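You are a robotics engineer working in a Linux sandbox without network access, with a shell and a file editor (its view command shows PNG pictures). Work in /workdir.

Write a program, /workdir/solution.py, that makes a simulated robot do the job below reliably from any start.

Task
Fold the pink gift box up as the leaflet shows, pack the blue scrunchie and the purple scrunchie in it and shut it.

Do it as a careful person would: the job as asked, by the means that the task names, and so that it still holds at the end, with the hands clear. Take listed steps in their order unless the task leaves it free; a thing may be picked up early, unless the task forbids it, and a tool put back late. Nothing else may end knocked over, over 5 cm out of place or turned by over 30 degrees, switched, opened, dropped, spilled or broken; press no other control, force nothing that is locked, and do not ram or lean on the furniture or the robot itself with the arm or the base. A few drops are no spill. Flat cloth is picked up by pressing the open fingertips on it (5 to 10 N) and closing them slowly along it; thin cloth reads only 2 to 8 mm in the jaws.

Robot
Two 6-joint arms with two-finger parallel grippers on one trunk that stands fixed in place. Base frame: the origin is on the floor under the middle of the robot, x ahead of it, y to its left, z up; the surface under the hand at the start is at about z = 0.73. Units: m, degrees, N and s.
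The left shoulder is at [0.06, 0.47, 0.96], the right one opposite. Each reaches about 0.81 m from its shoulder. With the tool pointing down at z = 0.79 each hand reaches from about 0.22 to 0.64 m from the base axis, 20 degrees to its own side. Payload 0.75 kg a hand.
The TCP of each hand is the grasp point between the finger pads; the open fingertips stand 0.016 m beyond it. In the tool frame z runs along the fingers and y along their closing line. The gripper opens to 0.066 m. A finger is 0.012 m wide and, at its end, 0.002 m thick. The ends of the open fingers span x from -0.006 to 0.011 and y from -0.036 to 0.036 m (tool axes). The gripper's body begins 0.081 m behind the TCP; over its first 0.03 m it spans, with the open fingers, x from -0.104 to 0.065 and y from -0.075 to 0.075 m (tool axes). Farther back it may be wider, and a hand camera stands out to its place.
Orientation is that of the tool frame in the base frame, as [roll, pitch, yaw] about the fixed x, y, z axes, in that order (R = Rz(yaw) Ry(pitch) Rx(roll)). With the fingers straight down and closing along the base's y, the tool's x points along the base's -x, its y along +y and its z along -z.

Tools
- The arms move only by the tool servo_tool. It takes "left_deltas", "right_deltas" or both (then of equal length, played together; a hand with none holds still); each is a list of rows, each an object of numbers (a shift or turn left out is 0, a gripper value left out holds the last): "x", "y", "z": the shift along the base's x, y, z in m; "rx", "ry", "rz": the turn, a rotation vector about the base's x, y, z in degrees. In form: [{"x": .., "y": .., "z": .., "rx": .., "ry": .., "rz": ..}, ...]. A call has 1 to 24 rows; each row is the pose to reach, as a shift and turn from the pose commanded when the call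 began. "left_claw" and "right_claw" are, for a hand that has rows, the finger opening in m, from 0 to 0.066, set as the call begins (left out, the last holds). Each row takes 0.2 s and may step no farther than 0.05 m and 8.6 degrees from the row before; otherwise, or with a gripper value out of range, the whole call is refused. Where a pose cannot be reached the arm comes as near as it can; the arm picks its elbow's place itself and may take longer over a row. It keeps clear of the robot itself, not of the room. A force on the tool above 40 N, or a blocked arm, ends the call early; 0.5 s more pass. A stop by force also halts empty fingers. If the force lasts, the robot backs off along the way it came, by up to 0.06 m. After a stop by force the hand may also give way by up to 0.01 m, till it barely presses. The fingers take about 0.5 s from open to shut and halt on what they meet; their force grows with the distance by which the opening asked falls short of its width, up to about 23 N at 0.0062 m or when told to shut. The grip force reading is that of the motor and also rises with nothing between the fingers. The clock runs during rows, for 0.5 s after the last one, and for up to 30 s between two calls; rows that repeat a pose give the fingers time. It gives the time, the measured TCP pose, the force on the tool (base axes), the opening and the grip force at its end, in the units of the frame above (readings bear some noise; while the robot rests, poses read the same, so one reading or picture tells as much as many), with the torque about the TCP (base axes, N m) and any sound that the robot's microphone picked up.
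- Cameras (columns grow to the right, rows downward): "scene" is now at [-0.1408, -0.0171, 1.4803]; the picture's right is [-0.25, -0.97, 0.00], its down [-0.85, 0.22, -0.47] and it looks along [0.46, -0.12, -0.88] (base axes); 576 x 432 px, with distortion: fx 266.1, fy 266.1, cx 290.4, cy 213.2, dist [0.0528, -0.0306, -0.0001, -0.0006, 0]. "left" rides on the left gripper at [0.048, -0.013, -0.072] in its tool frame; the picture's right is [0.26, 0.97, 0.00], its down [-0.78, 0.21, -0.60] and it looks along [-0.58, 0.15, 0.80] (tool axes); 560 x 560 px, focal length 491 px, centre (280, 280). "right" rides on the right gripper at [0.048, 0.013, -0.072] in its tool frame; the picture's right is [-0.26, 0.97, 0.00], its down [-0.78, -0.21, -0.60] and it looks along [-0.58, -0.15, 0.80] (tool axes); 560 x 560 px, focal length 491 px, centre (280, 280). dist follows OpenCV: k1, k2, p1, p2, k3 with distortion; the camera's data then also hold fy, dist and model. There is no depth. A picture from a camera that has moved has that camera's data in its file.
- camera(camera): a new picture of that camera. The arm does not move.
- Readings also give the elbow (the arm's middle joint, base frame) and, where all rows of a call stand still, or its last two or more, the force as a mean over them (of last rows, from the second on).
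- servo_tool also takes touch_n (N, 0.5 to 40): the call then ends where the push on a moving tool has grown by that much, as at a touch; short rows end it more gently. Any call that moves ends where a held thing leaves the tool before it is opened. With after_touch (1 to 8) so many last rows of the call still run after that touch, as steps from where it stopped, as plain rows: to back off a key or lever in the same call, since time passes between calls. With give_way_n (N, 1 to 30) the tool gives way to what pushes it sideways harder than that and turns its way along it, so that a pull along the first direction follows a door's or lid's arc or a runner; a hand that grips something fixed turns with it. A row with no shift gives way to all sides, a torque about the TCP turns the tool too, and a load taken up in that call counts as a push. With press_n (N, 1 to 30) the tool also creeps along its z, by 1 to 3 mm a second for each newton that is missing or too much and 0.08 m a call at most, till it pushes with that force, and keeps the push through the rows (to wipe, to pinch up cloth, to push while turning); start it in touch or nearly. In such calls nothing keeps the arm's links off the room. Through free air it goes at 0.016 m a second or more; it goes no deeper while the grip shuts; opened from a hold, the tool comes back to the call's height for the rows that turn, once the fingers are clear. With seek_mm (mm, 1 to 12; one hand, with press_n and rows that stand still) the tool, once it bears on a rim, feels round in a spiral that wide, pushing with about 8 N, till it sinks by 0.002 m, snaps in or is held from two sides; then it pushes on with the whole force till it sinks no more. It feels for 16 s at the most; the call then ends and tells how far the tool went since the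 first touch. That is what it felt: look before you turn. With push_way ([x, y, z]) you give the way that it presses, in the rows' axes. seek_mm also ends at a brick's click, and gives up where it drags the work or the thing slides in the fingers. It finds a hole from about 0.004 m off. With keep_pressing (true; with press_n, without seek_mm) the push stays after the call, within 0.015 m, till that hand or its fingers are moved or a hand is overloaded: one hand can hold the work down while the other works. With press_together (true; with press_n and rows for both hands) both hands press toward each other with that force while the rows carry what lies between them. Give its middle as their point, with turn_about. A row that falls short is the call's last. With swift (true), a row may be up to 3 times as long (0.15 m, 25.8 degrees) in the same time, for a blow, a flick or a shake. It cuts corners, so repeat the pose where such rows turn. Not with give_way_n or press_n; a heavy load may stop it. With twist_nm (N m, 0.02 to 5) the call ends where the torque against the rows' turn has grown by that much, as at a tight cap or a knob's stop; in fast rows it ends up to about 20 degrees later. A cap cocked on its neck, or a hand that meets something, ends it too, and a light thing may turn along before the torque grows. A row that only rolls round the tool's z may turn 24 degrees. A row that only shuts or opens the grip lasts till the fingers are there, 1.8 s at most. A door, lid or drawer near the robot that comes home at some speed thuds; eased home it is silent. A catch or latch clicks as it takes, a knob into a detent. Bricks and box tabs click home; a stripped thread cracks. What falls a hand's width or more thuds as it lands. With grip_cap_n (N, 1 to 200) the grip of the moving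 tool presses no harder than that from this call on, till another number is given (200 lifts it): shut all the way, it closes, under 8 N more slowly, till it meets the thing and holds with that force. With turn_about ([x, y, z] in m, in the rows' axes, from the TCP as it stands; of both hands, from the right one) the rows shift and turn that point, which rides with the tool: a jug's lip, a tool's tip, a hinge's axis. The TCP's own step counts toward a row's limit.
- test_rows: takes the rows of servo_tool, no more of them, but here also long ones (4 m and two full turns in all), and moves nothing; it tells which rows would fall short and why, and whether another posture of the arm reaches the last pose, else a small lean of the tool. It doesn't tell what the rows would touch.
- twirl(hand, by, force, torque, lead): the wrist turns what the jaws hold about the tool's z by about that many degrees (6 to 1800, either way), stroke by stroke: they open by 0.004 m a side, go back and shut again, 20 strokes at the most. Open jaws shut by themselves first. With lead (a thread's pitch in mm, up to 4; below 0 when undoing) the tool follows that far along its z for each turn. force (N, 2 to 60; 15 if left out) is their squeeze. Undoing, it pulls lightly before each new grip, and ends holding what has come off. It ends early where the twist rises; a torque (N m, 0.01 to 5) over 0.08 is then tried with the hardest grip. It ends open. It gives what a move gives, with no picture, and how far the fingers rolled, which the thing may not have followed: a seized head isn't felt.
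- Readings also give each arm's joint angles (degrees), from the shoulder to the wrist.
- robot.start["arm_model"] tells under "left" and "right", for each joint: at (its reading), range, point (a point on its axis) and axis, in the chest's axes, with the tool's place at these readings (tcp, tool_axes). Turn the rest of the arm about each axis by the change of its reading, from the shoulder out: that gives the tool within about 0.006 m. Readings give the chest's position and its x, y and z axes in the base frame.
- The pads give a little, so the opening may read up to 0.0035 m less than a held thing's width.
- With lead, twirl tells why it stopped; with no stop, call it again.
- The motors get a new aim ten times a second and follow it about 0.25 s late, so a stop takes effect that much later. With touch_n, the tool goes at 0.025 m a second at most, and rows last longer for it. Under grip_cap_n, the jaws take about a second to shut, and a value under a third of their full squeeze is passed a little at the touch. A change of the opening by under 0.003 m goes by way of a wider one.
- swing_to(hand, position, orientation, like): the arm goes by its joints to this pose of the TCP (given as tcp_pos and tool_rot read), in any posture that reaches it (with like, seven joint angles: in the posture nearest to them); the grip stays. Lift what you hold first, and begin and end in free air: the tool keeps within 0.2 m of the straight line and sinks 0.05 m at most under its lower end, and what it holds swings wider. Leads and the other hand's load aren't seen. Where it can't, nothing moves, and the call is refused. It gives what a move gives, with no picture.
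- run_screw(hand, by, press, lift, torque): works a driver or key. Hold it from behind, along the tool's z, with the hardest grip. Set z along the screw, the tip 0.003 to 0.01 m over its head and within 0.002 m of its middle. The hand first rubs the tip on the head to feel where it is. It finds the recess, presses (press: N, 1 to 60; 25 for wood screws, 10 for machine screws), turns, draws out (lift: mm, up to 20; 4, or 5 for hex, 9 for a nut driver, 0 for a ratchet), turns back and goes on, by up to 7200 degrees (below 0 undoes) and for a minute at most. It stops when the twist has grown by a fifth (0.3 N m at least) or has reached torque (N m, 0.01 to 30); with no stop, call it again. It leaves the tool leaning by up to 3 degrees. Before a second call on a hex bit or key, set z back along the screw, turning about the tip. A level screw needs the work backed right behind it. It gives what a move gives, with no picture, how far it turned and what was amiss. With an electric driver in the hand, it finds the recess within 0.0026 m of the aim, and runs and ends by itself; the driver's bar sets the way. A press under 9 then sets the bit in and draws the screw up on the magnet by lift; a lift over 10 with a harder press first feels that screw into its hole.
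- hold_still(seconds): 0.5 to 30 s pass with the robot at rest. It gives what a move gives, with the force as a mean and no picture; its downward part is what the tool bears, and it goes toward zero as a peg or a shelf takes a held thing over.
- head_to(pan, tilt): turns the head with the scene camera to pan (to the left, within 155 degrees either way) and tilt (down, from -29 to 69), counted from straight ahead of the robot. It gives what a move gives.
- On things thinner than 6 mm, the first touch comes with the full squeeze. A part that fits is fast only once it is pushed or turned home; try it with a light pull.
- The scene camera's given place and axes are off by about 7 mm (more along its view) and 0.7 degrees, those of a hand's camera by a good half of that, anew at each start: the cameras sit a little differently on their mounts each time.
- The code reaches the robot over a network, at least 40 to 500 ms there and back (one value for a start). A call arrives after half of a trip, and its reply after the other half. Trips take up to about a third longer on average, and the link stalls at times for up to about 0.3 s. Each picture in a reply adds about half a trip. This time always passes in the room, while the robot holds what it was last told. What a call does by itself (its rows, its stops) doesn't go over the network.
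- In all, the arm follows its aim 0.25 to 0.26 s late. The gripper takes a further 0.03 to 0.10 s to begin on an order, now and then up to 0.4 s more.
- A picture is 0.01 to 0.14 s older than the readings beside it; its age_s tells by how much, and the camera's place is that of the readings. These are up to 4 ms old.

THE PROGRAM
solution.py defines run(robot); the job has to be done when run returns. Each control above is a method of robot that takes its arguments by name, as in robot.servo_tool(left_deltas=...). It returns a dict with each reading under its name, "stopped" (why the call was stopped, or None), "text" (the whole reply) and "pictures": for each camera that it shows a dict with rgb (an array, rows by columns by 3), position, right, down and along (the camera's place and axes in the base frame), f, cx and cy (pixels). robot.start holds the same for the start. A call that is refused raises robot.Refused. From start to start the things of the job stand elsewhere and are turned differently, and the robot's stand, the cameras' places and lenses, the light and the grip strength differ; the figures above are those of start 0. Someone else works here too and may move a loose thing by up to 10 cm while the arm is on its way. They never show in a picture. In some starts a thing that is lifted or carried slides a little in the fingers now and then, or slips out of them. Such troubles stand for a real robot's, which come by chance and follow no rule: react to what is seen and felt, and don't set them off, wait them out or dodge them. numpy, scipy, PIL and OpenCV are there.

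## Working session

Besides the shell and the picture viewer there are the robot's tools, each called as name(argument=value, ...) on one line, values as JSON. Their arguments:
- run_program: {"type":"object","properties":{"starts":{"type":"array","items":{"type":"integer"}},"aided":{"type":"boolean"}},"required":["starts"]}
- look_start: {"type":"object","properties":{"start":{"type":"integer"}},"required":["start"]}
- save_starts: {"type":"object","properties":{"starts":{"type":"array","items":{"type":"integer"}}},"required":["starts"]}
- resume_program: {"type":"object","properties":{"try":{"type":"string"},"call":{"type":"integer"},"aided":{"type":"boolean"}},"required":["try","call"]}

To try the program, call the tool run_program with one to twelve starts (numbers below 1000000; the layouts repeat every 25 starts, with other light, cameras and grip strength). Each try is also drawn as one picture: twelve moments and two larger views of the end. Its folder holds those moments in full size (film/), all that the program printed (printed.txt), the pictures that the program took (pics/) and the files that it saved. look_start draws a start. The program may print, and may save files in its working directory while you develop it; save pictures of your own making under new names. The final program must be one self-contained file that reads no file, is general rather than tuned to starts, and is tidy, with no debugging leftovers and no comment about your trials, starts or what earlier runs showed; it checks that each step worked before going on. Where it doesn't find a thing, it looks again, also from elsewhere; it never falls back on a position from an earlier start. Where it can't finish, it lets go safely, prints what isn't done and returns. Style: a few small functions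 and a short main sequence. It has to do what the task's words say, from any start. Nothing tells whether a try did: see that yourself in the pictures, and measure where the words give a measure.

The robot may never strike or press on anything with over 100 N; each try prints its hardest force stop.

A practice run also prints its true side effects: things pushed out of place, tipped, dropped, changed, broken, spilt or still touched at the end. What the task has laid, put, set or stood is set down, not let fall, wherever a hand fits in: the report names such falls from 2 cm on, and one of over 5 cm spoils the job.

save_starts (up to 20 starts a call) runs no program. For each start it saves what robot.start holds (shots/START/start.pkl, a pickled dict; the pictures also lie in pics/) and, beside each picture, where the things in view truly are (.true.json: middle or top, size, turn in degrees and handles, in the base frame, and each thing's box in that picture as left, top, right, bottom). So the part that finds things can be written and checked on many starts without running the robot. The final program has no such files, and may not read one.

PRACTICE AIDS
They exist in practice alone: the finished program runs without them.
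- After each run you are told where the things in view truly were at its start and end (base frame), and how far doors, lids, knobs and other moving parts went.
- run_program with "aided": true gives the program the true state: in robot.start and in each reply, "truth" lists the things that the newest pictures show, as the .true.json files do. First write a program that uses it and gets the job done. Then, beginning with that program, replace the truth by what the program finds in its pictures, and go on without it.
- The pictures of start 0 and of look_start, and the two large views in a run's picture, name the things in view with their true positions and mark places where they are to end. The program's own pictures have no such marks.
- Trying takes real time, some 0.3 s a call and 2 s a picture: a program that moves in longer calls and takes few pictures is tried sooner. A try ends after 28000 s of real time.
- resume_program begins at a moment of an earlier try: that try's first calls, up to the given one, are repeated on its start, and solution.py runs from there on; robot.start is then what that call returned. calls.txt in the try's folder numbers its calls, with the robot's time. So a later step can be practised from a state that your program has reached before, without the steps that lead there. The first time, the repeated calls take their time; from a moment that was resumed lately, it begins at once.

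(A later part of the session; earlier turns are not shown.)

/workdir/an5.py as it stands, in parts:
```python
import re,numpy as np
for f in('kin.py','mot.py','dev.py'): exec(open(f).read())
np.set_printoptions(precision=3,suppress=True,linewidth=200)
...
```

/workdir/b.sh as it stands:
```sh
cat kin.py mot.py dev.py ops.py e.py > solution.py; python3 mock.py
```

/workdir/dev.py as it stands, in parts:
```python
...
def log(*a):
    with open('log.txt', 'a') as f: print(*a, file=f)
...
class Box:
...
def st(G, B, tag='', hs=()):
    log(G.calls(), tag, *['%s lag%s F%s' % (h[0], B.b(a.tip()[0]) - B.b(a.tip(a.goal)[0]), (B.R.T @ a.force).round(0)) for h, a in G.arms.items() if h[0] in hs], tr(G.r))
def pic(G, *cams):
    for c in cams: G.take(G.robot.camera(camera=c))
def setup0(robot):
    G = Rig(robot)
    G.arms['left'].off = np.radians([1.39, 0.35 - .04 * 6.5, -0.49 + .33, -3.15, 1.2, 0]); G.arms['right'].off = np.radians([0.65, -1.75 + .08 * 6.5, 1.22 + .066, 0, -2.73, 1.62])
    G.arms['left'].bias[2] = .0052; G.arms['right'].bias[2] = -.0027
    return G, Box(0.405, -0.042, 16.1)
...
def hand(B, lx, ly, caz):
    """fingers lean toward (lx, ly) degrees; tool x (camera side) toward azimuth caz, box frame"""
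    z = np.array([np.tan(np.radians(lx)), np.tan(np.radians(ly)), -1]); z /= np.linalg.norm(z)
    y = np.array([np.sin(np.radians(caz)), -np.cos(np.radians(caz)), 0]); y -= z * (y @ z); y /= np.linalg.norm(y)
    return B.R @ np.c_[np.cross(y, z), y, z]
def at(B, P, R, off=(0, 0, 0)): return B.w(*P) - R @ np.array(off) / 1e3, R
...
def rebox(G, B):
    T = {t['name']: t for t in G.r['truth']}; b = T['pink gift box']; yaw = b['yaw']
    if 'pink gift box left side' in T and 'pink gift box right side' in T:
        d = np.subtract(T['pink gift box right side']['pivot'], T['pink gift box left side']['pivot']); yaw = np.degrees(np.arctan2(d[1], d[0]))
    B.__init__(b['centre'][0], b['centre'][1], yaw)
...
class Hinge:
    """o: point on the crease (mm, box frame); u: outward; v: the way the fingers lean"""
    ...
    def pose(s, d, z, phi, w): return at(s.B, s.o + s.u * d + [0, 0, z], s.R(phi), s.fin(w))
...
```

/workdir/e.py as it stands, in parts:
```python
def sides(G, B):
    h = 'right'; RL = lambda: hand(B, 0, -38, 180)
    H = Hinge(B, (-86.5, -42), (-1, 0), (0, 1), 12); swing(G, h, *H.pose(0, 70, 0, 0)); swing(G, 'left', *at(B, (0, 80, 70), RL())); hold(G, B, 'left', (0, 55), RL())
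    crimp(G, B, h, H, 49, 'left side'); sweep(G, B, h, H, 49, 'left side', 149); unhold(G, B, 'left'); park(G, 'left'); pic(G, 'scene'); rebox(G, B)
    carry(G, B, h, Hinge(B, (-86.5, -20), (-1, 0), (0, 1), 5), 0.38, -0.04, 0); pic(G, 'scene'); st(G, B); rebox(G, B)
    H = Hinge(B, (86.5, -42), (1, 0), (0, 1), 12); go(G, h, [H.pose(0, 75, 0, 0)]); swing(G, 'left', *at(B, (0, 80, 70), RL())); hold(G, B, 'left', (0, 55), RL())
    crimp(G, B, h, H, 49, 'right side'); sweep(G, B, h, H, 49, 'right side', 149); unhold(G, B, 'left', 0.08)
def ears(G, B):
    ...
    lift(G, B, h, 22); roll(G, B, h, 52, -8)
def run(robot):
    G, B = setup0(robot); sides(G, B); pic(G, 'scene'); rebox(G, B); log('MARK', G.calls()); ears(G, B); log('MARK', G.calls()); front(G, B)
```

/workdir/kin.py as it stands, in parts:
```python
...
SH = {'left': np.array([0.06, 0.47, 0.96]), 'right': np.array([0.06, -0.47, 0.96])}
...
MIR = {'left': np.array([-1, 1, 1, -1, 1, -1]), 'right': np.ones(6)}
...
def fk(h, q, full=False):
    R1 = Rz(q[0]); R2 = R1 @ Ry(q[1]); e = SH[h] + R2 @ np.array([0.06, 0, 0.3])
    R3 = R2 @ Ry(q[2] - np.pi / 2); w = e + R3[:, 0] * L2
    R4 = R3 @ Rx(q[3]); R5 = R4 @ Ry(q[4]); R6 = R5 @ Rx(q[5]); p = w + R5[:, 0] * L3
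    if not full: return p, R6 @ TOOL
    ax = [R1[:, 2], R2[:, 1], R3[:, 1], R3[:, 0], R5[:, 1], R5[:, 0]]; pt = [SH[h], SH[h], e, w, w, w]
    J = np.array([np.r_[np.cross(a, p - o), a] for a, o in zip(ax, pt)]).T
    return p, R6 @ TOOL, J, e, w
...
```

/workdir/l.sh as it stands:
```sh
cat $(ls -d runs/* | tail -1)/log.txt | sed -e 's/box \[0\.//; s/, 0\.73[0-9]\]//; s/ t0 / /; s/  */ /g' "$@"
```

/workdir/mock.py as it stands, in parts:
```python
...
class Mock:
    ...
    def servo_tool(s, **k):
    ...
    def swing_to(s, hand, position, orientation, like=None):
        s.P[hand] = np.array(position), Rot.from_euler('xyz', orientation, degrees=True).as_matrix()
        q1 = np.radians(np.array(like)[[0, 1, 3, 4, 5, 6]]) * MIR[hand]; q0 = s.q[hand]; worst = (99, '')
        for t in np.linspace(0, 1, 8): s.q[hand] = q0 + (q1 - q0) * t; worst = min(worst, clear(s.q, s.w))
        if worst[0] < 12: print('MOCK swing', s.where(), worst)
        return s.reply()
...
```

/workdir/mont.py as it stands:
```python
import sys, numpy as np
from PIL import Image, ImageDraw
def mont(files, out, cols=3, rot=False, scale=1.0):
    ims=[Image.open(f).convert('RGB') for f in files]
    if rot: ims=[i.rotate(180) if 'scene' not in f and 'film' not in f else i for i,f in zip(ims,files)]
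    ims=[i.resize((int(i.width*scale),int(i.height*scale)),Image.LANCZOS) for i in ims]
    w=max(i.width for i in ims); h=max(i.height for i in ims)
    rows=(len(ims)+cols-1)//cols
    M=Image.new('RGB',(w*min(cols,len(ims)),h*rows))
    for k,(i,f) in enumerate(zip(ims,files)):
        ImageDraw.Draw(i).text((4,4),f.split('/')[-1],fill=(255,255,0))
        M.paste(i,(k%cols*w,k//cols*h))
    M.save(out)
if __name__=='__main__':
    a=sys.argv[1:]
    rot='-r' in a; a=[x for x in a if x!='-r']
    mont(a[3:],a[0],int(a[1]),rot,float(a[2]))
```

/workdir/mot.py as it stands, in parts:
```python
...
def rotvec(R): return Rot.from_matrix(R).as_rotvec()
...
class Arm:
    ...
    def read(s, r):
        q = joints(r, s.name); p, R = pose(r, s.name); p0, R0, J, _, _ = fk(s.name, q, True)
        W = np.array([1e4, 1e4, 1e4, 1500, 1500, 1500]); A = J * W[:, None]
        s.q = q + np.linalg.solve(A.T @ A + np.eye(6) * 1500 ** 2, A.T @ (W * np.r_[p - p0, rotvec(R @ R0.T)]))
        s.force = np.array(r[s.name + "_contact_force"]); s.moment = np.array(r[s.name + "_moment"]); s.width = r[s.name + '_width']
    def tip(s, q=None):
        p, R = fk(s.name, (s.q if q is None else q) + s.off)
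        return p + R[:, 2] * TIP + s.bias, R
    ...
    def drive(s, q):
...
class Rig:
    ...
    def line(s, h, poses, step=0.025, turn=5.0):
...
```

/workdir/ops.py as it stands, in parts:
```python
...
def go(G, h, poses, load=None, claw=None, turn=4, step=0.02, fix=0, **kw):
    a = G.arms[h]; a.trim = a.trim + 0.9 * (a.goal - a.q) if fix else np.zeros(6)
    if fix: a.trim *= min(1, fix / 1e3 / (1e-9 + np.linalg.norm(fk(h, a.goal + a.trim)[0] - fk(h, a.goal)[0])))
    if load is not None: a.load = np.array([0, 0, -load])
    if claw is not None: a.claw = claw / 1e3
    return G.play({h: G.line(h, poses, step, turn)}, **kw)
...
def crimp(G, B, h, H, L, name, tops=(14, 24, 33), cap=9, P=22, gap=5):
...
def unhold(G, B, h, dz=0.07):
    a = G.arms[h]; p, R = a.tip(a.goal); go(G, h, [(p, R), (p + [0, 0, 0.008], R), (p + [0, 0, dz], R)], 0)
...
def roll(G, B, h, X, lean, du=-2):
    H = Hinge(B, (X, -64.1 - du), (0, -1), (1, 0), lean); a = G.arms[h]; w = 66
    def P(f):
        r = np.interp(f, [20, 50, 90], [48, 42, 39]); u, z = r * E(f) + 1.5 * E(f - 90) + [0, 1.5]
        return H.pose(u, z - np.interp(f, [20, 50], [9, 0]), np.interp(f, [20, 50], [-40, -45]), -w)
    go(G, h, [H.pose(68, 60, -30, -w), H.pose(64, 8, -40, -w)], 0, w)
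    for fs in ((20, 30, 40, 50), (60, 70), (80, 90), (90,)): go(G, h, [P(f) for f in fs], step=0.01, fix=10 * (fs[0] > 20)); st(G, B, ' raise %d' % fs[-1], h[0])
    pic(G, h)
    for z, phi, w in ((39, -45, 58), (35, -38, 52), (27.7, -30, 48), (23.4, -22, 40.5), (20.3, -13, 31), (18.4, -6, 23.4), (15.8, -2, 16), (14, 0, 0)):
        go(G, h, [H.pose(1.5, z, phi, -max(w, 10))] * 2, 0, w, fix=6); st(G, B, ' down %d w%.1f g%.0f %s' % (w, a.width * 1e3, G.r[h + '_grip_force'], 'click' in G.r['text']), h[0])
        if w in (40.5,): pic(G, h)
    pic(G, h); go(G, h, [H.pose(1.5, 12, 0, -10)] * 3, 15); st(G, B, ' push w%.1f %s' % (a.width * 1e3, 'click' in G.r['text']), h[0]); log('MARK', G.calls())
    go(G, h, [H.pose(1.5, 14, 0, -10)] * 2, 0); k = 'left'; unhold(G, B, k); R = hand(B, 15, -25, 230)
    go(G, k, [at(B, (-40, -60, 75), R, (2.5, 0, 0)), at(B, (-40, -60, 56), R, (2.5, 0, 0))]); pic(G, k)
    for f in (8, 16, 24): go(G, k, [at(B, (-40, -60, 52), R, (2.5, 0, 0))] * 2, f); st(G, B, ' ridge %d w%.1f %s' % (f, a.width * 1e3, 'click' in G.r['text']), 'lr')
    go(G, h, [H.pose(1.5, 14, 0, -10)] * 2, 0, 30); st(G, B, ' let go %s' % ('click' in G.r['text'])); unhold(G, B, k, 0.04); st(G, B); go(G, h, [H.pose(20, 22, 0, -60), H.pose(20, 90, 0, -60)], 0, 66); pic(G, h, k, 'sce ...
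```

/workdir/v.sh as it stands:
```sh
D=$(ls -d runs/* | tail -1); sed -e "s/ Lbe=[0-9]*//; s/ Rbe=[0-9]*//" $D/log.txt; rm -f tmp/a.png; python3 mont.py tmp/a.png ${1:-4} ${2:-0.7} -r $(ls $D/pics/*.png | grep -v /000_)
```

run_program(starts=[0], aided=true)

```text
start 0: the program crashed; ended at 58 s after 39 calls; force stops 1, the hardest at 40 N; side effects: none; picture: runs/034_start0/film.png
truly, at the start (base frame, m): pink gift box middle [0.405, -0.042, 0.731], turned 16.0 degrees; blue scrunchie middle [0.563, 0.213, 0.739], turned -127.0 degrees; pink gift box inside top [0.404, -0.041, 0.733], turned 16.0 degrees; purple scrunchie middle [0.506, -0.358, 0.739], turned -65.0 degrees; pink gift box lid middle [0.357, 0.123, 0.731], turned to -0.0 degrees (shut 90.0, open 0.0); pink gift box lid flap middle [0.336, 0.199, 0.731], turned to 0.0 degrees (shut 90.0, open 0.0); pink gift box left lid wing middle [0.26, 0.098, 0.731], turned to 0.0 degrees (shut 90.0, open 0.0); pink gift box back wall middle [0.38, 0.043, 0.731], turned to -0.0 degrees (shut 90.0, open 0.0); pink gift box inner wall middle [0.445, -0.181, 0.731], turned to -0.0 degrees (shut 90.0, open 0.0); pink gift box right lid wing middle [0.453, 0.154, 0.731], turned to 0.0 degrees (shut 90.0, open 0.0); pink gift box wall top middle [0.437, -0.154, 0.731], turned to -0.0 degrees (shut 90.0, open 0.0); pink gift box left back ear middle [0.274, 0.012, 0.731], turned to 0.0 degrees (shut 90.0, open 0.0); pink gift box left front ear middle [0.323, -0.159, 0.731], turned to -0.0 degrees (shut 90.0, open 0.0); pink gift box front wall middle [0.429, -0.128, 0.731], turned to -0.0 degrees (shut 90.0, open 0.0); pink gift box right back ear middle [0.487, 0.073, 0.731],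 turned to 0.0 degrees (shut 90.0, open 0.0); pink gift box left side middle [0.298, -0.073, 0.731], turned to -0.0 degrees (shut 90.0, open 0.0)
truly, at the end (base frame, m): pink gift box middle [0.45, 0.001, 0.732], turned 34.0 degrees; blue scrunchie middle [0.563, 0.213, 0.739], turned -127.0 degrees; purple scrunchie middle [0.506, -0.358, 0.739], turned -65.0 degrees; pink gift box left back ear middle [0.31, 0.013, 0.741], turned to 1.2 degrees (shut 90.0, open 0.0); pink gift box left side middle [0.359, -0.06, 0.741], turned to 22.5 degrees (shut 90.0, open 0.0); pink gift box left lid wing middle [0.269, 0.09, 0.732], turned to -0.0 degrees (shut 90.0, open 0.0); pink gift box left front ear middle [0.409, -0.134, 0.741], turned to -0.0 degrees (shut 90.0, open 0.0); pink gift box back wall middle [0.4, 0.075, 0.732], turned to -0.0 degrees (shut 90.0, open 0.0); pink gift box lid middle [0.353, 0.144, 0.732], turned to 0.0 degrees (shut 90.0, open 0.0); pink gift box front wall middle [0.499, -0.072, 0.732], turned to 0.0 degrees (shut 90.0, open 0.0); pink gift box wall top middle [0.515, -0.096, 0.732], turned to -0.0 degrees (shut 90.0, open 0.0); pink gift box lid flap middle [0.309, 0.209, 0.731], turned to -0.0 degrees (shut 90.0, open 0.0); blue shorts middle [0.401, 0.521, 0.748], its own corners (two of the hem, then the upper outer ends) [[0.413, 0.638, 0.76], [0.401, 0.49, 0.731], [0.39, 0.564, 0.732], [0.453, 0.592, 0.766]], the middle of its top edge [0.447, 0.614, 0.732], 30% lying open; pink gift box inner wall middle [0.53, -0.118, 0.732], turned to -0.0 degrees (shut 90.0, open 0.0); pink gift box right lid wing middle [0.434, 0.202, 0.732], turned to 0.2 degrees (shut 90.0, open 0.0); pink gift box right back ear middle [0.492, 0.136, 0.732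], turned to 1.2 degrees (shut 90.0, open 0.0)
truly, parts that move: pink gift box lid turns from 90 (shut) to 0 (open) degrees: -0 at the start, -0 to -0 on the way, 0 at the end; pink gift box lid flap turns from 90 (shut) to 0 (open) degrees: 0 at the start, 0 to 0 on the way, -0 at the end; pink gift box left lid wing turns from 90 (shut) to 0 (open) degrees: 0 at the start, 0 to 0 on the way, -0 at the end; pink gift box back wall turns from 90 (shut) to 0 (open) degrees: -0 at the start, -0 to 1.7 on the way, -0 at the end; pink gift box inner wall turns from 90 (shut) to 0 (open) degrees: -0 at the start, -0 to -0 on the way, -0 at the end; pink gift box right lid wing turns from 90 (shut) to 0 (open) degrees: 0 at the start, 0 to 0.2 on the way, 0.2 at the end; pink gift box wall top turns from 90 (shut) to 0 (open) degrees: -0 at the start, -0 to -0 on the way, -0 at the end; pink gift box left back ear turns from 90 (shut) to 0 (open) degrees: 0 at the start, 0 to 1.2 on the way, 1.2 at the end
Traceback (most recent call last):
  File "solution.py", line 319, in run
    G, B = setup0(robot); sides(G, B); pic(G, 'scene'); rebox(G, B); log('MARK', G.calls()); ears(G, B); log('MARK', G.calls()); front(G, B)
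                          ~~~~~^^^^^^
  File "solution.py", line 303, in sides
    H = Hinge(B, (86.5, -42), (1, 0), (0, 1), 12); go(G, h, [H.pose(0, 75, 0, 0)]); swing(G, 'left', *at(B, (0, 80, 70), RL())); hold(G, B, 'left', (0, 55), RL())
                                                   ~~^^^^^^^^^^^^^^^^^^^^^^^^^^^^^
  File "solution.py", line 210, in go
    return G.play({h: G.line(h, poses, step, turn)}, **kw)
                      ~~~~~~^^^^^^^^^^^^^^^^^^^^^^
  File "solution.py", line 119, in line
    q = a.solve(p0 + (p - p0) * t, rotm(v * t) @ R0, q); out.append(q)
  File "solution.py", line 64, in solve
    if q is None: raise RuntimeError('out of reach %s %s' % (s.name, p * 1e3))
                  ^^^^^^^^^^^^^^^^^^^^^^^^^^^^^^^^^^^^^^^^^^^^^^^^^^^^^^^^^^^^
RuntimeError: out of reach right [468.9  -0.3 806.3]
```

```bash
cd /workdir; sh l.sh | grep -v -E "level|ease|shut|grab| ear "
```

```text
5 hold l lag[ 0.2 -0.4 0. ] F[ 2. -4. 11.] 405, -0.043 16.0 
 crimp 14 19.0/w54.7/g7/F23/[-9. 0.4 3.7]
 crimp 24 30.4/w53.7/g8/F23/[-9.2 0.9 4.6]
 crimp 33 40.7/w52.7/g7/F24/[-9.6 1.6 5.3]
STOP stopped in row 1 (right hand): the force on the tool passed its limit at 40 N (the readings are from after the stop); the commanded pose is now the measured one []
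20 crimped 405, -0.042 16.0 Ls=15
23 sweep r lag[-2.5 -1.3 -1.6] F[ 1. -1. 4.] 442, -0.013 30.0 t2 Ls=51 B=2
24 press 142 at 146 r41 r lag[ 0.8 -5.8 -5.2] F[-9. -5. 3.] 449, -0.005 34.0 t1 Ls=39
25 press 151 at 155 r39 r lag[-1. -4.6 -6.1] F[-7. -5. 3.] 452, 0.0 35.0 Ls=31
26 press 160 at 169 r35 r lag[ -5.7 -5.6 -10.6] F[-7. -5. 3.] 453, 0.002 35.0 Ls=27
27 press 162 at 174 r36 r lag[ -4.5 -6.8 -11.7] F[-8. -4. 3.] 453, 0.002 35.0 Ls=27
28 press 162 at 173 r38 r lag[ -2.7 -6.5 -10.7] F[-8. -4. 3.] 453, 0.002 35.0 Ls=27
29 rest 453, 0.002 35.0 Ls=27
36 carried r lag[-0.1 -0.4 -0. ] F[2. 2. 3.] 45, 0.001 34.0 Ls=22
39 45, 0.001 34.0 Ls=22
```

```bash
cd /workdir; ls runs | tail -3; sed -n '/^def crimp/,/^def hold/p' ops.py; sed -n '/^class Rig/,/def line/p' mot.py
```

```text
032_start0
033_start0
034_start0
def crimp(G, B, h, H, L, name, tops=(14, 24, 33), cap=9, P=22, gap=5):
    a = G.arms[h]; w0 = min(66, L + 22); d = L + gap - w0; go(G, h, [H.pose(d, 70, 0, w0)], 0, w0); pl = level(G, h, H, d, w0)
    for dz in (-0.4, -1.2, 0.4):
        p0 = pl + np.degrees(dz / w0)
        go(G, h, [H.pose(d, 10, p0, w0)], 0, w0, grip_cap_n=200); go(G, h, [H.pose(d, 3, p0, w0)] * 2, 6)
        go(G, h, [H.pose(d, 3, p0, w0 - gap - 1)] * 3, 9, w0 - 20, grip_cap_n=cap); log(' shut', state(G, h, H, name))
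        go(G, h, [H.pose(d, 3, p0 + t, w0 - gap - 2) for t in np.arange(0.4, 3.3, 0.4)], P); log(' ease', state(G, h, H, name))
        for phi in tops:
            go(G, h, [H.pose(d, 3 + 0.06 * phi, phi, a.width * 1e3)], claw=w0 - 26 if phi > 20 else None, turn=3); log(' crimp', phi, state(G, h, H, name))
            ok = a.width > a.claw + 0.002
            if not ok: break
        go(G, h, [H.pose(d, 3 + 0.06 * phi, phi, w0 - 6), H.pose(d, 11, phi, w0), H.pose(d, 12, 3, w0)], 0, w0, grip_cap_n=200)
        if ok or phi > 20: break
    st(G, B, 'crimped')
def hold(G, B, h, P, R, force=15, z=70):
class Rig:
    def __init__(s, robot):
        s.robot = robot; s.r = robot.start; s.log = []; s.n = 0
        s.arms = {h: Arm(h, s.r) for h in SH}
    def calls(s): return s.n
    def take(s, r):
        s.r = r; s.n += 1
        if 'left_width' not in r: return r
        for a in s.arms.values(): a.read(r)
        s.log.append({h: (a.cmd.copy(), a.goal.copy(), a.q.copy(), np.r_[a.force, a.moment], a.side.copy()) for h, a in s.arms.items()})
        if r['stopped'] or 'out of reach' in r['text']:
            for a in s.arms.values(): a.goal = a.q.copy(); a.load = np.zeros(3); a.trim = np.zeros(6); a.stale = True
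        if r['stopped'] or 'out of reach' in r['text']: log('STOP', r['stopped'], [l for l in r['text'].split('\n') if 'reach' in l])
        return r
    def swing(s, h, q):
        a = s.arms[h]; a.trim = np.zeros(6); a.sent = a.q; a.stale = False; a.cmd = a.drive(q); p, R = fk(h, a.cmd)
        like = np.insert(np.degrees(a.cmd * MIR[h]), 2, 0)
        return s.take(s.robot.swing_to(hand=h, position=p.tolist(), orientation=Rot.from_matrix(R).as_euler('xyz', degrees=True).tolist(), like=like.tolist()))
    def play(s, paths, **kw):
        for h in paths:
            if s.arms[h].stale: s.swing(h, s.arms[h].q)
        arms = [s.arms[h] for h in paths]; cmds = [[a.cmd for a in arms]]
        for i in range(max(map(len, paths.values()))):
            new = [a.drive(p[min(i, len(p) - 1)]) for a, p in zip(arms, paths.values())]; old = cmds[-1]; n = 1
            for a, u, v in zip(arms, old, new):
                (p0, R0), (p1, R1) = fk(a.name, u), fk(a.name, v)
                n = max(n, int(np.linalg.norm(p1 - p0) / 0.04) + 1, int(np.linalg.norm(rotvec(R1 @ R0.T)) / np.radians(7.5)) + 1)
            cmds += [[u + (v - u) * t / n for u, v in zip(old, new)] for t in range(1, n + 1)]
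        for k in range(1, len(cmds), 24):
            args = {}
            for i, a in enumerate(arms):
                p0, R0 = fk(a.name, a.cmd); rows = []
                for c in cmds[k:k + 24]:
                    a.cmd = c[i]; p, R = fk(a.name, a.cmd)
                    rows.append(dict(zip(('x', 'y', 'z', 'rx', 'ry', 'rz'), np.r_[p - p0, np.degrees(rotvec(R @ R0.T))].tolist())))
                args[a.name + '_deltas'] = rows; args[a.name + '_claw'] = a.claw
            if s.take(s.robot.servo_tool(**args, **kw))['stopped']: return False
        return True
    def line(s, h, poses, step=0.025, turn=5.0):
```

```bash
cd /workdir; python3 - <<'EOF'
s=open('/workdir/mot.py').read()
i=s.index('class Rig:'); j=s.index('    def line(s, h')
s=s[:i]+'''class Rig:
    def __init__(s, robot):
        s.robot = robot; s.r = robot.start; s.n = 0
        s.arms = {h: Arm(h, s.r) for h in SH}
    def calls(s): return s.n
    def take(s, r):
        s.r = r; s.n += 1
        if 'left_width' not in r: return r
        for a in s.arms.values(): a.read(r)
        if r['stopped'] or 'out of reach' in r['text']: log('STOP', r['stopped'], [l for l in r['text'].split('\\n') if 'reach' in l])
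        return r
    def swing(s, h, q):
        a = s.arms[h]; a.trim = np.zeros(6); a.load = np.zeros(3); a.sent = a.q; a.stale = False; a.cmd = a.drive(q); p, R = fk(h, a.cmd)
        like = np.insert(np.degrees(a.cmd * MIR[h]), 2, 0)
        return s.take(s.robot.swing_to(hand=h, position=p.tolist(), orientation=Rot.from_matrix(R).as_euler('xyz', degrees=True).tolist(), like=like.tolist()))
    def recover(s, moving):
        """A stop resets both arms' commands: set them anew and let a holding hand press again."""
        for h in sorted(s.arms, key=lambda h: h in moving):
            a = s.arms[h]; goal, load = a.goal, a.load; s.swing(h, a.q)
            if h not in moving: a.load = load; s.play({h: [goal] * 2}, again=False)
    def play(s, paths, again=True, **kw):
        for h in paths:
            if s.arms[h].stale: s.swing(h, s.arms[h].q)
        arms = [s.arms[h] for h in paths]; cmds = [[a.cmd for a in arms]]; index = [0]
        for i in range(max(map(len, paths.values()))):
            new = [a.drive(p[min(i, len(p) - 1)]) for a, p in zip(arms, paths.values())]; old = cmds[-1]; n = 1
            for a, u, v in zip(arms, old, new):
                (p0, R0), (p1, R1) = fk(a.name, u), fk(a.name, v)
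                n = max(n, int(np.linalg.norm(p1 - p0) / 0.04) + 1, int(np.linalg.norm(rotvec(R1 @ R0.T)) / np.radians(7.5)) + 1)
            cmds += [[u + (v - u) * t / n for u, v in zip(old, new)] for t in range(1, n + 1)]; index += [i] * n
        for k in range(1, len(cmds), 24):
            args = {}
            for i, a in enumerate(arms):
                p0, R0 = fk(a.name, a.cmd); rows = []
                for c in cmds[k:k + 24]:
                    a.cmd = c[i]; p, R = fk(a.name, a.cmd)
                    rows.append(dict(zip(('x', 'y', 'z', 'rx', 'ry', 'rz'), np.r_[p - p0, np.degrees(rotvec(R @ R0.T))].tolist())))
                args[a.name + '_deltas'] = rows; args[a.name + '_claw'] = a.claw
            r = s.take(s.robot.servo_tool(**args, **kw)); why = r['stopped']
            if why or 'out of reach' in r['text']:
                loads = [a.load for a in arms]; s.recover(paths)
                if not (again and why and 'left the tool' in why): return False
                i = index[min(k + int(re.search(r'row (\\d+)', why).group(1)) - 1, len(index) - 1)]
                for a, load in zip(arms, loads): a.load = load
                return s.play({h: p[min(i, len(p) - 1):] for h, p in paths.items()}, again=False, **kw)
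        return True
'''+s[j:]
s='import re\n'+s
open('/workdir/mot.py','w').write(s)
s=open('/workdir/ops.py').read()
s=s.replace("cap=9, P=22","cap=9, P=18")
s=s.replace("        go(G, h, [H.pose(d, 3 + 0.06 * phi, phi, w0 - 6), H.pose(d, 11, phi, w0),","        go(G, h, [H.pose(d, 3 + 0.06 * phi, phi, a.width * 1e3)], 2)\n        go(G, h, [H.pose(d, 9, phi, w0 - 6), H.pose(d, 11, phi, w0),")
open('/workdir/ops.py','w').write(s)
s=open('/workdir/e.py').read()
s=s.replace("crimp(G, B, h, H, 49, 'right side')","crimp(G, B, h, H, 49, 'right side', P=23)")
open('/workdir/e.py','w').write(s)
EOF
sh b.sh
```

```text
MOCK run:329>sides:310>hold:243 {'left': 'joints [-50.  43.  96. -71.  15.   4.]'}
MOCK run:329>sides:311>unhold:245 {'left': 'joints [-50.  36.  98. -59.  17.  -9.]'}
MOCK run:329>ears:320>ear:269 {'left': 'joints [-59.  31. 113. -62.  17.   2.]'}
MOCK run:329>front:327>roll:306 {'c': '12 mm R cube - L rail'}
MOCK run:329>front:327>roll:307 {'c': '10 mm R cube - L rail'}
mock ok 197 calls
```

run_program(starts=[0], aided=true)

```text
start 0: the program ran to its end; ended at 274 s after 176 calls; force stops 0; side effects: none; picture: runs/035_start0/film.png
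truly, at the start (base frame, m): pink gift box middle [0.405, -0.042, 0.731], turned 16.0 degrees; blue scrunchie middle [0.563, 0.213, 0.739], turned -127.0 degrees; pink gift box inside top [0.404, -0.041, 0.733], turned 16.0 degrees; purple scrunchie middle [0.506, -0.358, 0.739], turned -65.0 degrees; pink gift box lid middle [0.357, 0.123, 0.731], turned to -0.0 degrees (shut 90.0, open 0.0); pink gift box lid flap middle [0.336, 0.199, 0.731], turned to 0.0 degrees (shut 90.0, open 0.0); pink gift box left lid wing middle [0.26, 0.098, 0.731], turned to 0.0 degrees (shut 90.0, open 0.0); pink gift box back wall middle [0.38, 0.043, 0.731], turned to -0.0 degrees (shut 90.0, open 0.0); pink gift box inner wall middle [0.445, -0.181, 0.731], turned to -0.0 degrees (shut 90.0, open 0.0); pink gift box right lid wing middle [0.453, 0.154, 0.731], turned to 0.0 degrees (shut 90.0, open 0.0); pink gift box wall top middle [0.437, -0.154, 0.731], turned to -0.0 degrees (shut 90.0, open 0.0); pink gift box left back ear middle [0.274, 0.012, 0.731], turned to 0.0 degrees (shut 90.0, open 0.0); pink gift box left front ear middle [0.323, -0.159, 0.731], turned to -0.0 degrees (shut 90.0, open 0.0); pink gift box front wall middle [0.429, -0.128, 0.731], turned to -0.0 degrees (shut 90.0, open 0.0); pink gift box right back ear middle [0.487, 0.073, 0.731], turned to 0.0 degrees (shut 90.0, open 0.0); pink gift box left side middle [0.298, -0.073, 0.731], turned to -0.0 degrees (shut 90.0, open 0.0)
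truly, at the end (base frame, m): pink gift box middle [0.377, -0.036, 0.732], turned -4.0 degrees; purple scrunchie middle [0.506, -0.358, 0.739], turned -65.0 degrees; pink gift box inner wall middle [0.372, -0.106, 0.781], turned to 77.5 degrees (shut 90.0, open 0.0); pink gift box right front ear middle [0.43, -0.102, 0.756], turned to 86.8 degrees (shut 90.0, open 0.0); pink gift box left front ear middle [0.315, -0.094, 0.757], turned to 86.6 degrees (shut 90.0, open 0.0); pink gift box wall top middle [0.37, -0.13, 0.774], turned to 40.0 degrees (shut 90.0, open 0.0); pink gift box front wall middle [0.371, -0.115, 0.751], turned to 51.9 degrees (shut 90.0, open 0.0); pink gift box right side middle [0.463, -0.042, 0.756], turned to 89.3 degrees (shut 90.0, open 0.0); pink gift box left side middle [0.29, -0.03, 0.756], turned to 89.0 degrees (shut 90.0, open 0.0); pink gift box left back ear middle [0.32, 0.04, 0.756], turned to 65.0 degrees (shut 90.0, open 0.0); pink gift box right back ear middle [0.443, 0.031, 0.756], turned to 67.3 degrees (shut 90.0, open 0.0); pink gift box back wall middle [0.383, 0.052, 0.732], turned to -0.0 degrees (shut 90.0, open 0.0); pink gift box lid middle [0.389, 0.136, 0.732], turned to 0.0 degrees (shut 90.0, open 0.0); pink gift box left lid wing middle [0.289, 0.146, 0.732], turned to 0.1 degrees (shut 90.0, open 0.0); pink gift box right lid wing middle [0.489, 0.132, 0.732], turned to 0.0 degrees (shut 90.0, open 0.0); pink gift box lid flap middle [0.395, 0.214, 0.732], turned to 0.0 degrees (shut 90.0, open 0.0)
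truly, parts that move: pink gift box lid turns from 90 (shut) to 0 (open) degrees: -0 at the start, -0.2 to 0.3 on the way, 0 at the end; pink gift box lid flap turns from 90 (shut) to 0 (open) degrees: 0 at the start, 0 to 0.1 on the way, 0 at the end; pink gift box left lid wing turns from 90 (shut) to 0 (open) degrees: 0 at the start, 0 to 0.1 on the way, 0.1 at the end; pink gift box back wall turns from 90 (shut) to 0 (open) degrees: -0 at the start, -1 to 0.4 on the way, -0 at the end; pink gift box inner wall turns from 90 (shut) to 0 (open) degrees: -0 at the start, -0.1 to 147.2 on the way, 77.5 at the end; pink gift box right lid wing turns from 90 (shut) to 0 (open) degrees: 0 at the start, 0 to 0 on the way, 0 at the end; pink gift box wall top turns from 90 (shut) to 0 (open) degrees: -0 at the start, -0 to 79.3 on the way, 40 at the end; pink gift box left back ear turns from 90 (shut) to 0 (open) degrees: 0 at the start, -78.4 to 130.7 on the way, 65 at the end
```

```bash
cd /workdir; sh l.sh | grep -v -E "level|ease|shut|grab| ear "
```

```text
5 hold l lag[ 0. -0.3 0. ] F[ 1. -1. 13.] 405, -0.043 16.0 
 crimp 14 18.9/w54.8/g8/F18/[-8.9 0.6 3.6]
 crimp 24 30.3/w53.9/g8/F19/[-9.1 1.3 4.5]
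 crimp 33 40.6/w52.7/g7/F19/[-9.4 2. 5.3]
21 crimped 405, -0.042 16.0 Ls=16
23 sweep r lag[-3.9 0.7 -0.5] F[0. 0. 4.] 405, -0.042 16.0 Ls=127
24 press 142 at 141 r40 r lag[-1.5 -0.1 -2.5] F[-14. -4. 7.] 406, -0.042 16.0 Ls=139 Lfe=-7 Lbe=-7
25 press 151 at 147 r41 r lag[-2.3 0.2 0.1] F[-16. -2. 15.] 406, -0.042 17.0 Ls=144 Lfe=-20 Lbe=-20
26 press 160 at 154 r42 r lag[-2. 0.3 1.9] F[-19. -3. 22.] 406, -0.041 17.0 Ls=153 Lfe=-46 Lbe=-46
27 press 162 at 161 r42 r lag[-0.1 0.4 -1.3] F[-19. -6. 22.] 406, -0.041 17.0 Ls=161 Lfe=-77 Lbe=-78
28 press 162 at 161 r42 r lag[-0.1 0.2 -1.3] F[-2. 7. 15.] 406, -0.041 17.0 Ls=161 Lfe=-78 Lbe=-78
29 rest 407, -0.041 17.0 Ls=88 Lfe=-39 Lbe=-40
35 carried r lag[-0.4 -0.5 -0.4] F[-4. -7. 3.] 377, -0.04 0.0 Ls=89 Lfe=-39 Lbe=-40
38 377, -0.04 0.0 Ls=88 Lfe=-39 Lbe=-40
43 hold l lag[ 0.3 -1.4 -0.2] F[ 4. -5. 14.] 378, -0.041 0.0 Ls=88 Lbe=-40
 crimp 14 20.4/w58.5/g8/F11/[-9.1 -3.8 3.3]
 crimp 24 32.1/w56.0/g8/F10/[-8.2 -5. 3.4]
 crimp 33 41.1/w51.6/g5/F8/[-6.2 -7. 4.4]
59 crimped 373, -0.042 -2.0 Ls=88 Rs=16 Lbe=-39
61 sweep r lag[ 3.8 -0.1 2.9] F[-11. -10. 4.] 373, -0.042 -3.0 Ls=88 Rs=124 Lfe=-39 Lbe=-39
62 press 142 at 142 r43 r lag[-1.2 0.2 -0.7] F[13. 3. 12.] 373, -0.042 -3.0 Ls=88 Rs=140 Lfe=-39 Rfe=-9 Lbe=-39 Rbe=-9
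63 press 151 at 148 r43 r lag[-0. 0.5 0.8] F[14. 2. 18.] 373, -0.042 -3.0 Ls=88 Rs=147 Lfe=-39 Rfe=-28 Lbe=-39 Rbe=-28
64 press 160 at 159 r44 r lag[-1.3 0.5 -0.9] F[10. 4. 18.] 373, -0.042 -3.0 Ls=88 Rs=160 Lfe=-39 Rfe=-73 Lbe=-39 Rbe=-73
65 press 162 at 160 r43 r lag[-0.5 0.8 -0.2] F[ -8. -10. 20.] 373, -0.042 -3.0 Ls=88 Rs=161 Lfe=-39 Rfe=-77 Lbe=-39 Rbe=-77
66 press 162 at 160 r44 r lag[-0.5 0.8 0.1] F[-6. -9. 18.] 373, -0.042 -3.0 Ls=88 Rs=161 Lfe=-39 Rfe=-78 Lbe=-39 Rbe=-78
67 rest 373, -0.042 -3.0 Ls=88 Rs=89 Rfe=-40 Lbe=-39 Rbe=-40
MARK 69
78 373, -0.043 -3.0 Ls=88 Rs=89 Lfe=-39 Rfe=74 Lbe=-39 Rbe=-22
86 375, -0.044 -3.0 Ls=89 Rs=89 Rfe=74 Lbe=-21 Rbe=-22
95 374, -0.042 -3.0 Ls=89 Rs=90 Rfe=74 Lbe=-21 Rbe=68
103 375, -0.043 -4.0 Ls=90 Rs=90 Rfe=74 Lbe=65 Rbe=68
MARK 103
108 hold l lag[-0.3 -1.1 -0.1] F[ 5. -5. 12.] 376, -0.044 -4.0 Ls=90 Rs=90 Rfe=74 Lbe=65 Rbe=68
 crimp 14 9.9/w57.2/g9/F17/[-3.5 -0.6 3.5]
 crimp 24 15.6/w56.3/g9/F18/[-3.5 -0.1 4.3]
 crimp 33 26.2/w55.0/g9/F20/[-3.8 0.5 5.1]
124 crimped 378, -0.042 -3.0 Ls=89 Rs=90 Rfe=74 Lbe=65 Rbe=68 T=3 I=9
130 hold l lag[-0.7 -0.4 -1.1] F[ 11. -13. 11.] 377, -0.042 -3.0 Ls=89 Rs=90 Rfe=74 Lbe=65 Rbe=68 T=3 I=9
132 shove 100 r lag[ 2.7 -3.8 -2.1] F[ -6. -10. 5.] 376, -0.039 -2.0 Ls=89 Rs=90 Rfe=74 Lbe=65 Rbe=68 T=17 I=62
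133 shove 150 r lag[2.8 0.8 2. ] F[-9. -7. 8.] 376, -0.039 -2.0 Ls=89 Rs=90 Rfe=74 Lbe=65 Rbe=68 T=14 I=128
134 shove 168 r lag[2.5 1.2 5.3] F[ -8. -10. 13.] 376, -0.039 -2.0 Ls=89 Rs=90 Rfe=79 Lbe=65 Rbe=68 T=11 I=147
135 rest 376, -0.039 -2.0 Ls=89 Rs=90 Rfe=74 Lbe=65 Rbe=68 T=6 I=76
140 hold l lag[ 3.7 -1. -0.2] F[ 8. -11. 10.] 376, -0.04 -2.0 Ls=89 Rs=90 Rfe=74 Lbe=65 Rbe=68 T=6 I=76
MARK 141
143 pinched 2.2 r lag[-2.8 1.3 0.2] F[-8. -6. 1.] 376, -0.039 -2.0 Ls=89 Rs=90 Rfe=74 Lbe=65 Rbe=68 T=6 I=82
144 lifted r lag[-2.3 -1.6 -4.4] F[-11. -16. -1.] 375, -0.039 -2.0 Ls=87 Rs=83 Rfe=77 Lbe=65 Rbe=68 F=37 T=6 I=73
146 rest 375, -0.039 -2.0 Ls=87 Rs=83 Rfe=74 Lbe=65 Rbe=68 F=14 T=6 I=75
148 raise 50 r lag[ 0.7 -2.9 -3. ] F[-2. -4. -6.] 375, -0.038 -2.0 Ls=87 Rs=82 Rfe=76 Lbe=65 Rbe=67 F=38 T=6 I=75
149 raise 70 r lag[ 0.3 -0.3 -1.4] F[-4. -9. 0.] 375, -0.038 -2.0 Ls=86 Rs=78 Rfe=81 Lbe=65 Rbe=67 F=58 T=6 I=75
150 raise 90 r lag[1.2 1. 2.6] F[-7. -9. 4.] 375, -0.038 -2.0 Ls=85 Rs=78 Rfe=87 Lbe=65 Rbe=67 F=79 T=6 I=75
151 raise 90 r lag[-0.2 -0.1 -0.8] F[ 4. -2. 2.] 375, -0.038 -2.0 Ls=85 Rs=78 Rfe=86 Lbe=65 Rbe=67 F=77 T=6 I=75
153 down 58 w58.3 g1 False r lag[-0.4 0.5 0.6] F[-1. -2. 4.] 375, -0.038 -2.0 Ls=85 Rs=78 Rfe=86 Lbe=65 Rbe=67 F=77 T=6 I=75
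154 down 52 w52.4 g0 False r lag[-0.1 1.6 1.3] F[-7. -9. 5.] 375, -0.038 -2.0 Ls=85 Rs=78 Rfe=87 Lbe=65 Rbe=67 F=78 T=6 I=82
155 down 48 w48.6 g0 False r lag[0.3 1.9 3.4] F[-9. -7. 4.] 375, -0.038 -2.0 Ls=85 Rs=81 Rfe=88 Lbe=65 Rbe=67 F=80 T=8 I=96
156 down 40 w40.8 g2 False r lag[0.4 2.9 2.9] F[-7. -6. 4.] 375, -0.038 -2.0 Ls=86 Rs=86 Rfe=89 Lbe=65 Rbe=67 F=84 T=9 I=113
158 down 31 w31.3 g1 False r lag[0.4 0.2 0.7] F[-8. -7. 4.] 375, -0.038 -2.0 Ls=89 Rs=89 Rfe=90 Lbe=65 Rbe=67 F=90 T=11 I=136
159 down 23 w24.3 g2 False r lag[0.1 4.3 3.9] F[-7. -5. 7.] 375, -0.038 -3.0 Ls=89 Rs=89 Rfe=90 Lbe=65 Rbe=67 F=90 T=16 I=137
160 down 16 w18.4 g10 False r lag[-0.2 7.5 6.7] F[-7. -3. 8.] 375, -0.039 -3.0 Ls=90 Rs=90 Rfe=90 Lbe=65 Rbe=67 F=90 T=24 I=134
161 down 0 w15.5 g21 False r lag[0. 9. 7.8] F[-5. -1. 8.] 374, -0.039 -3.0 Ls=90 Rs=90 Rfe=90 Lbe=65 Rbe=67 F=91 T=32 I=132
163 push w11.4 False r lag[0. 6.7 7.7] F[-1. -1. 19.] 374, -0.039 -3.0 Ls=90 Rs=90 Rfe=90 Lbe=65 Rbe=67 F=91 T=46 I=127
MARK 163
168 ridge 8 w8.2 False l lag[-0.7 0.4 2.1] F[-3. 6. 11.] r lag[-0.4 3.4 4.6] F[ 6. 7. -7.] 375, -0.04 -4.0 t1 Ls=90 Rs=90 Lfe=90 Rfe=90 Lbe=65 F=90 T=59 I=120
169 ridge 16 w8.2 False l lag[-0.9 0.6 2. ] F[ 2. -4. 17.] r lag[-0.5 3.2 4.7] F[ 7. 8. -7.] 375, -0.04 -4.0 Ls=90 Rs=90 Lfe=90 Rfe=90 Lbe=65 F=90 T=59 I=120
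170 ridge 24 w8.2 False l lag[-1. 0.9 1.9] F[-4. 8. 25.] r lag[-0.5 3.2 4.6] F[ 7. 7. -9.] 375, -0.04 -4.0 Ls=90 Rs=90 Lfe=90 Rfe=90 Lbe=65 F=90 T=60 I=120
171 let go False 375, -0.04 -4.0 Ls=90 Rs=90 Lfe=90 Rfe=90 Lbe=65 F=90 T=79 I=86
172 375, -0.046 -5.0 Ls=90 Rs=90 Lfe=90 Rfe=90 Lbe=65 F=87 T=58 I=96
176 377, -0.036 -4.0 Ls=89 Rs=89 Lfe=87 Lbe=65 Rbe=67 F=52 T=40 I=78
```

```bash
cd /workdir; python3 - <<'EOF'
s=open('/workdir/ops.py').read()
i=s.index("    go(G, h, [H.pose(1.5, 14, 0, -10)] * 2, 0); k = 'left'")
s=s[:i]+'''    seat(G, B, H)
def seat(G, B, H, h='right', k='left'):
    a = G.arms[h]; p, R0 = a.tip(); go(G, h, [(p, R0)] * 2, 0); unhold(G, B, k); R = hand(B, 15, -25, 230); o = (2.5, 0, 0)
    go(G, k, [at(B, (-40, -60, 75), R, o), at(B, (-40, -60, 56), R, o)]); go(G, k, [at(B, (-40, -60, 52), R, o)] * 2, 14); st(G, B, ' ridge', 'lr')
    for w in (7, 10):
        go(G, h, [(p, R0)] * 2, 0, w); st(G, B, ' ease w%.1f g%.0f %s' % (a.width * 1e3, G.r[h + '_grip_force'], 'click' in G.r['text']), 'lr')
    go(G, k, [at(B, (-40, -60, 51), R, o)] * 2, 24); st(G, B, ' ridge w%.1f %s' % (a.width * 1e3, 'click' in G.r['text']), 'lr')
    go(G, h, [(p, R0)] * 2, 0, 30); st(G, B, ' let go %s' % ('click' in G.r['text'])); unhold(G, B, k, 0.04); st(G, B); go(G, h, [H.pose(1.5, 90, 0, -10)]); pic(G, h, k, 'scene'); st(G, B)
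'''
open('/workdir/ops.py','w').write(s)
s=open('/workdir/e.py').read()
s=s[:s.index('def run')]+'''def run(robot):
    G, B = setup0(robot); B = Box(0.375, -0.040, -3)
    for a in G.arms.values(): a.claw = 0; a.stale = True
    seat(G, B, Hinge(B, (52, -62.1), (0, -1), (1, 0), -8))
'''
open('/workdir/e.py','w').write(s)
EOF
cat kin.py mot.py dev.py ops.py e.py > solution.py
```

```text
(no output)
```

resume_program(try="runs/035_start0", call=163, aided=true)

```text
start 0: the program ran to its end; ended at 278 s after 15 calls; force stops 0; side effects: order box front is still touched; order box inner is still touched; picture: runs/036_start0/film.png
truly, at the start (base frame, m): pink gift box middle [0.405, -0.042, 0.731], turned 16.0 degrees; blue scrunchie middle [0.563, 0.213, 0.739], turned -127.0 degrees; pink gift box inside top [0.404, -0.041, 0.733], turned 16.0 degrees; purple scrunchie middle [0.506, -0.358, 0.739], turned -65.0 degrees; pink gift box lid middle [0.357, 0.123, 0.731], turned to -0.0 degrees (shut 90.0, open 0.0); pink gift box lid flap middle [0.336, 0.199, 0.731], turned to 0.0 degrees (shut 90.0, open 0.0); pink gift box left lid wing middle [0.26, 0.098, 0.731], turned to 0.0 degrees (shut 90.0, open 0.0); pink gift box back wall middle [0.38, 0.043, 0.731], turned to -0.0 degrees (shut 90.0, open 0.0); pink gift box inner wall middle [0.445, -0.181, 0.731], turned to -0.0 degrees (shut 90.0, open 0.0); pink gift box right lid wing middle [0.453, 0.154, 0.731], turned to 0.0 degrees (shut 90.0, open 0.0); pink gift box wall top middle [0.437, -0.154, 0.731], turned to -0.0 degrees (shut 90.0, open 0.0); pink gift box left back ear middle [0.274, 0.012, 0.731], turned to 0.0 degrees (shut 90.0, open 0.0); pink gift box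 left front ear middle [0.323, -0.159, 0.731], turned to -0.0 degrees (shut 90.0, open 0.0); pink gift box front wall middle [0.429, -0.128, 0.731], turned to -0.0 degrees (shut 90.0, open 0.0); pink gift box right back ear middle [0.487, 0.073, 0.731], turned to 0.0 degrees (shut 90.0, open 0.0); pink gift box left side middle [0.298, -0.073, 0.731], turned to -0.0 degrees (shut 90.0, open 0.0)
truly, at the end (base frame, m): pink gift box middle [0.386, -0.052, 0.784], turned -3.0 degrees; purple scrunchie middle [0.506, -0.358, 0.739], turned -65.0 degrees; pink gift box left front ear middle [0.319, -0.106, 0.8], turned to 89.4 degrees (shut 90.0, open 0.0); pink gift box wall top middle [0.368, -0.109, 0.841], turned to 47.1 degrees (shut 90.0, open 0.0); pink gift box inner wall middle [0.373, -0.095, 0.823], turned to 98.8 degrees (shut 90.0, open 0.0); pink gift box front wall middle [0.374, -0.114, 0.815], turned to 86.2 degrees (shut 90.0, open 0.0); pink gift box right side middle [0.463, -0.053, 0.829], turned to 90.1 degrees (shut 90.0, open 0.0); pink gift box left side middle [0.296, -0.044, 0.786], turned to 90.1 degrees (shut 90.0, open 0.0); pink gift box left back ear middle [0.326, 0.026, 0.783], turned to 64.9 degrees (shut 90.0, open 0.0); pink gift box back wall middle [0.393, 0.036, 0.773], turned to 1.0 degrees (shut 90.0, open 0.0); pink gift box lid middle [0.4, 0.119, 0.765], turned to 0.9 degrees (shut 90.0, open 0.0); pink gift box left lid wing middle [0.303, 0.127, 0.74], turned to 0.2 degrees (shut 90.0, open 0.0); pink gift box lid flap middle [0.406, 0.197, 0.758], turned to 0.0 degrees (shut 90.0, open 0.0); leaflet middle [0.777, -0.047, 0.863], turned -99.0 degrees
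truly, parts that move: pink gift box lid turns from 90 (shut) to 0 (open) degrees: -0 at the start, -0.2 to 0.9 on the way, 0.9 at the end; pink gift box lid flap turns from 90 (shut) to 0 (open) degrees: 0 at the start, 0 to 0 on the way, 0 at the end; pink gift box left lid wing turns from 90 (shut) to 0 (open) degrees: 0 at the start, 0 to 0.2 on the way, 0.2 at the end; pink gift box back wall turns from 90 (shut) to 0 (open) degrees: -0 at the start, -1 to 1 on the way, 1 at the end; pink gift box inner wall turns from 90 (shut) to 0 (open) degrees: -0 at the start, -0.1 to 147.2 on the way, 98.8 at the end; pink gift box right lid wing turns from 90 (shut) to 0 (open) degrees: 0 at the start, 0 to 0 on the way, 0 at the end; pink gift box wall top turns from 90 (shut) to 0 (open) degrees: -0 at the start, -0 to 70.5 on the way, 47.1 at the end; pink gift box left back ear turns from 90 (shut) to 0 (open) degrees: 0 at the start, -78.4 to 130.7 on the way, 64.9 at the end
```

```bash
cd /workdir; sh l.sh; sh v.sh 3 0.8 >/dev/null
```

```text
6 ridge l lag[-1.7 1.7 1.6] F[-2. 3. 17.] r lag[-0.3 -0.2 -0.5] F[ 2. 3. -4.] 375, -0.037 -4.0 t1 Ls=90 Rs=90 Lfe=90 Rfe=90 Lbe=65 Rbe=67 F=90 T=59 I=120
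7 ease w8.8 g6 False l lag[-1.4 1.7 1.3] F[-3. 5. 16.] r lag[-0.2 -1.7 -1.2] F[-6. -8. -4.] 376, -0.038 -4.0 Ls=90 Rs=90 Lfe=90 Rfe=90 Lbe=65 Rbe=67 F=90 T=60 I=119
8 ease w13.1 g1 False l lag[-1.4 1.7 0.8] F[-2. 3. 15.] r lag[-0.4 -2.2 -1.6] F[2. 4. 0.] 376, -0.038 -5.0 Ls=90 Rs=90 Lfe=90 Rfe=90 Lbe=65 Rbe=67 F=90 T=66 I=110
9 ridge w10.7 False l lag[-1.4 2. 1.2] F[ 5. -6. 26.] r lag[-1. -0.9 -1.6] F[ 3. 3. -1.] 376, -0.038 -4.0 Ls=90 Rs=90 Lfe=90 Rfe=90 Lbe=65 Rbe=67 F=90 T=70 I=107
10 let go False 376, -0.038 -4.0 Ls=90 Rs=90 Lfe=90 Rfe=90 Lbe=65 Rbe=67 F=90 T=70 I=107
11 376, -0.043 -5.0 Ls=90 Rs=90 Lfe=90 Rfe=90 Lbe=65 Rbe=67 F=88 T=54 I=101
15 386, -0.052, 0.784] -3.0 t16 Ls=90 Rs=90 Lfe=89 Lbe=65 F=86 T=47 I=99
```

```bash
cd /workdir; python3 - <<'EOF'
s=open('/workdir/ops.py').read()
i=s.index("def seat(")
s=s[:i]+'''def seat(G, B, H, h='right', k='left'):
    a = G.arms[h]; p, R0 = a.tip(); go(G, h, [(p, R0)] * 2, 0); unhold(G, B, k); R = hand(B, 8, -25, 270); o = (2.5, 0, 0); rebox(G, B)
    go(G, k, [at(B, (-45, -58, 75), R, o), at(B, (-45, -58, 59), R, o)]); pic(G, k); go(G, k, [at(B, (-45, -58, 55), R, o)] * 2, 14); st(G, B, ' ridge %s' % ('click' in G.r['text']), 'lr'); pic(G, k)
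    go(G, h, [(p, R0)] * 2, 0, 7); st(G, B, ' ease w%.1f g%.0f %s' % (a.width * 1e3, G.r[h + '_grip_force'], 'click' in G.r['text']), 'lr')
    for f in (20, 26, 30): go(G, k, [at(B, (-45, -57, 52), R, o)] * 2, f); st(G, B, ' ridge w%.1f %s' % (a.width * 1e3, 'click' in G.r['text']), 'lr')
    pic(G, k); go(G, h, [(p, R0)] * 2, 0, 30); st(G, B, ' let go %s' % ('click' in G.r['text'])); unhold(G, B, k, 0.04); st(G, B); go(G, h, [H.pose(1.5, 90, 0, -10)]); pic(G, h, k, 'scene'); st(G, B)
'''
open('/workdir/ops.py','w').write(s)
EOF
sh b.sh
```

```text
MOCK run:334>seat:310 {'c': '9 mm R cube - L rail'}
mock ok 13 calls
```

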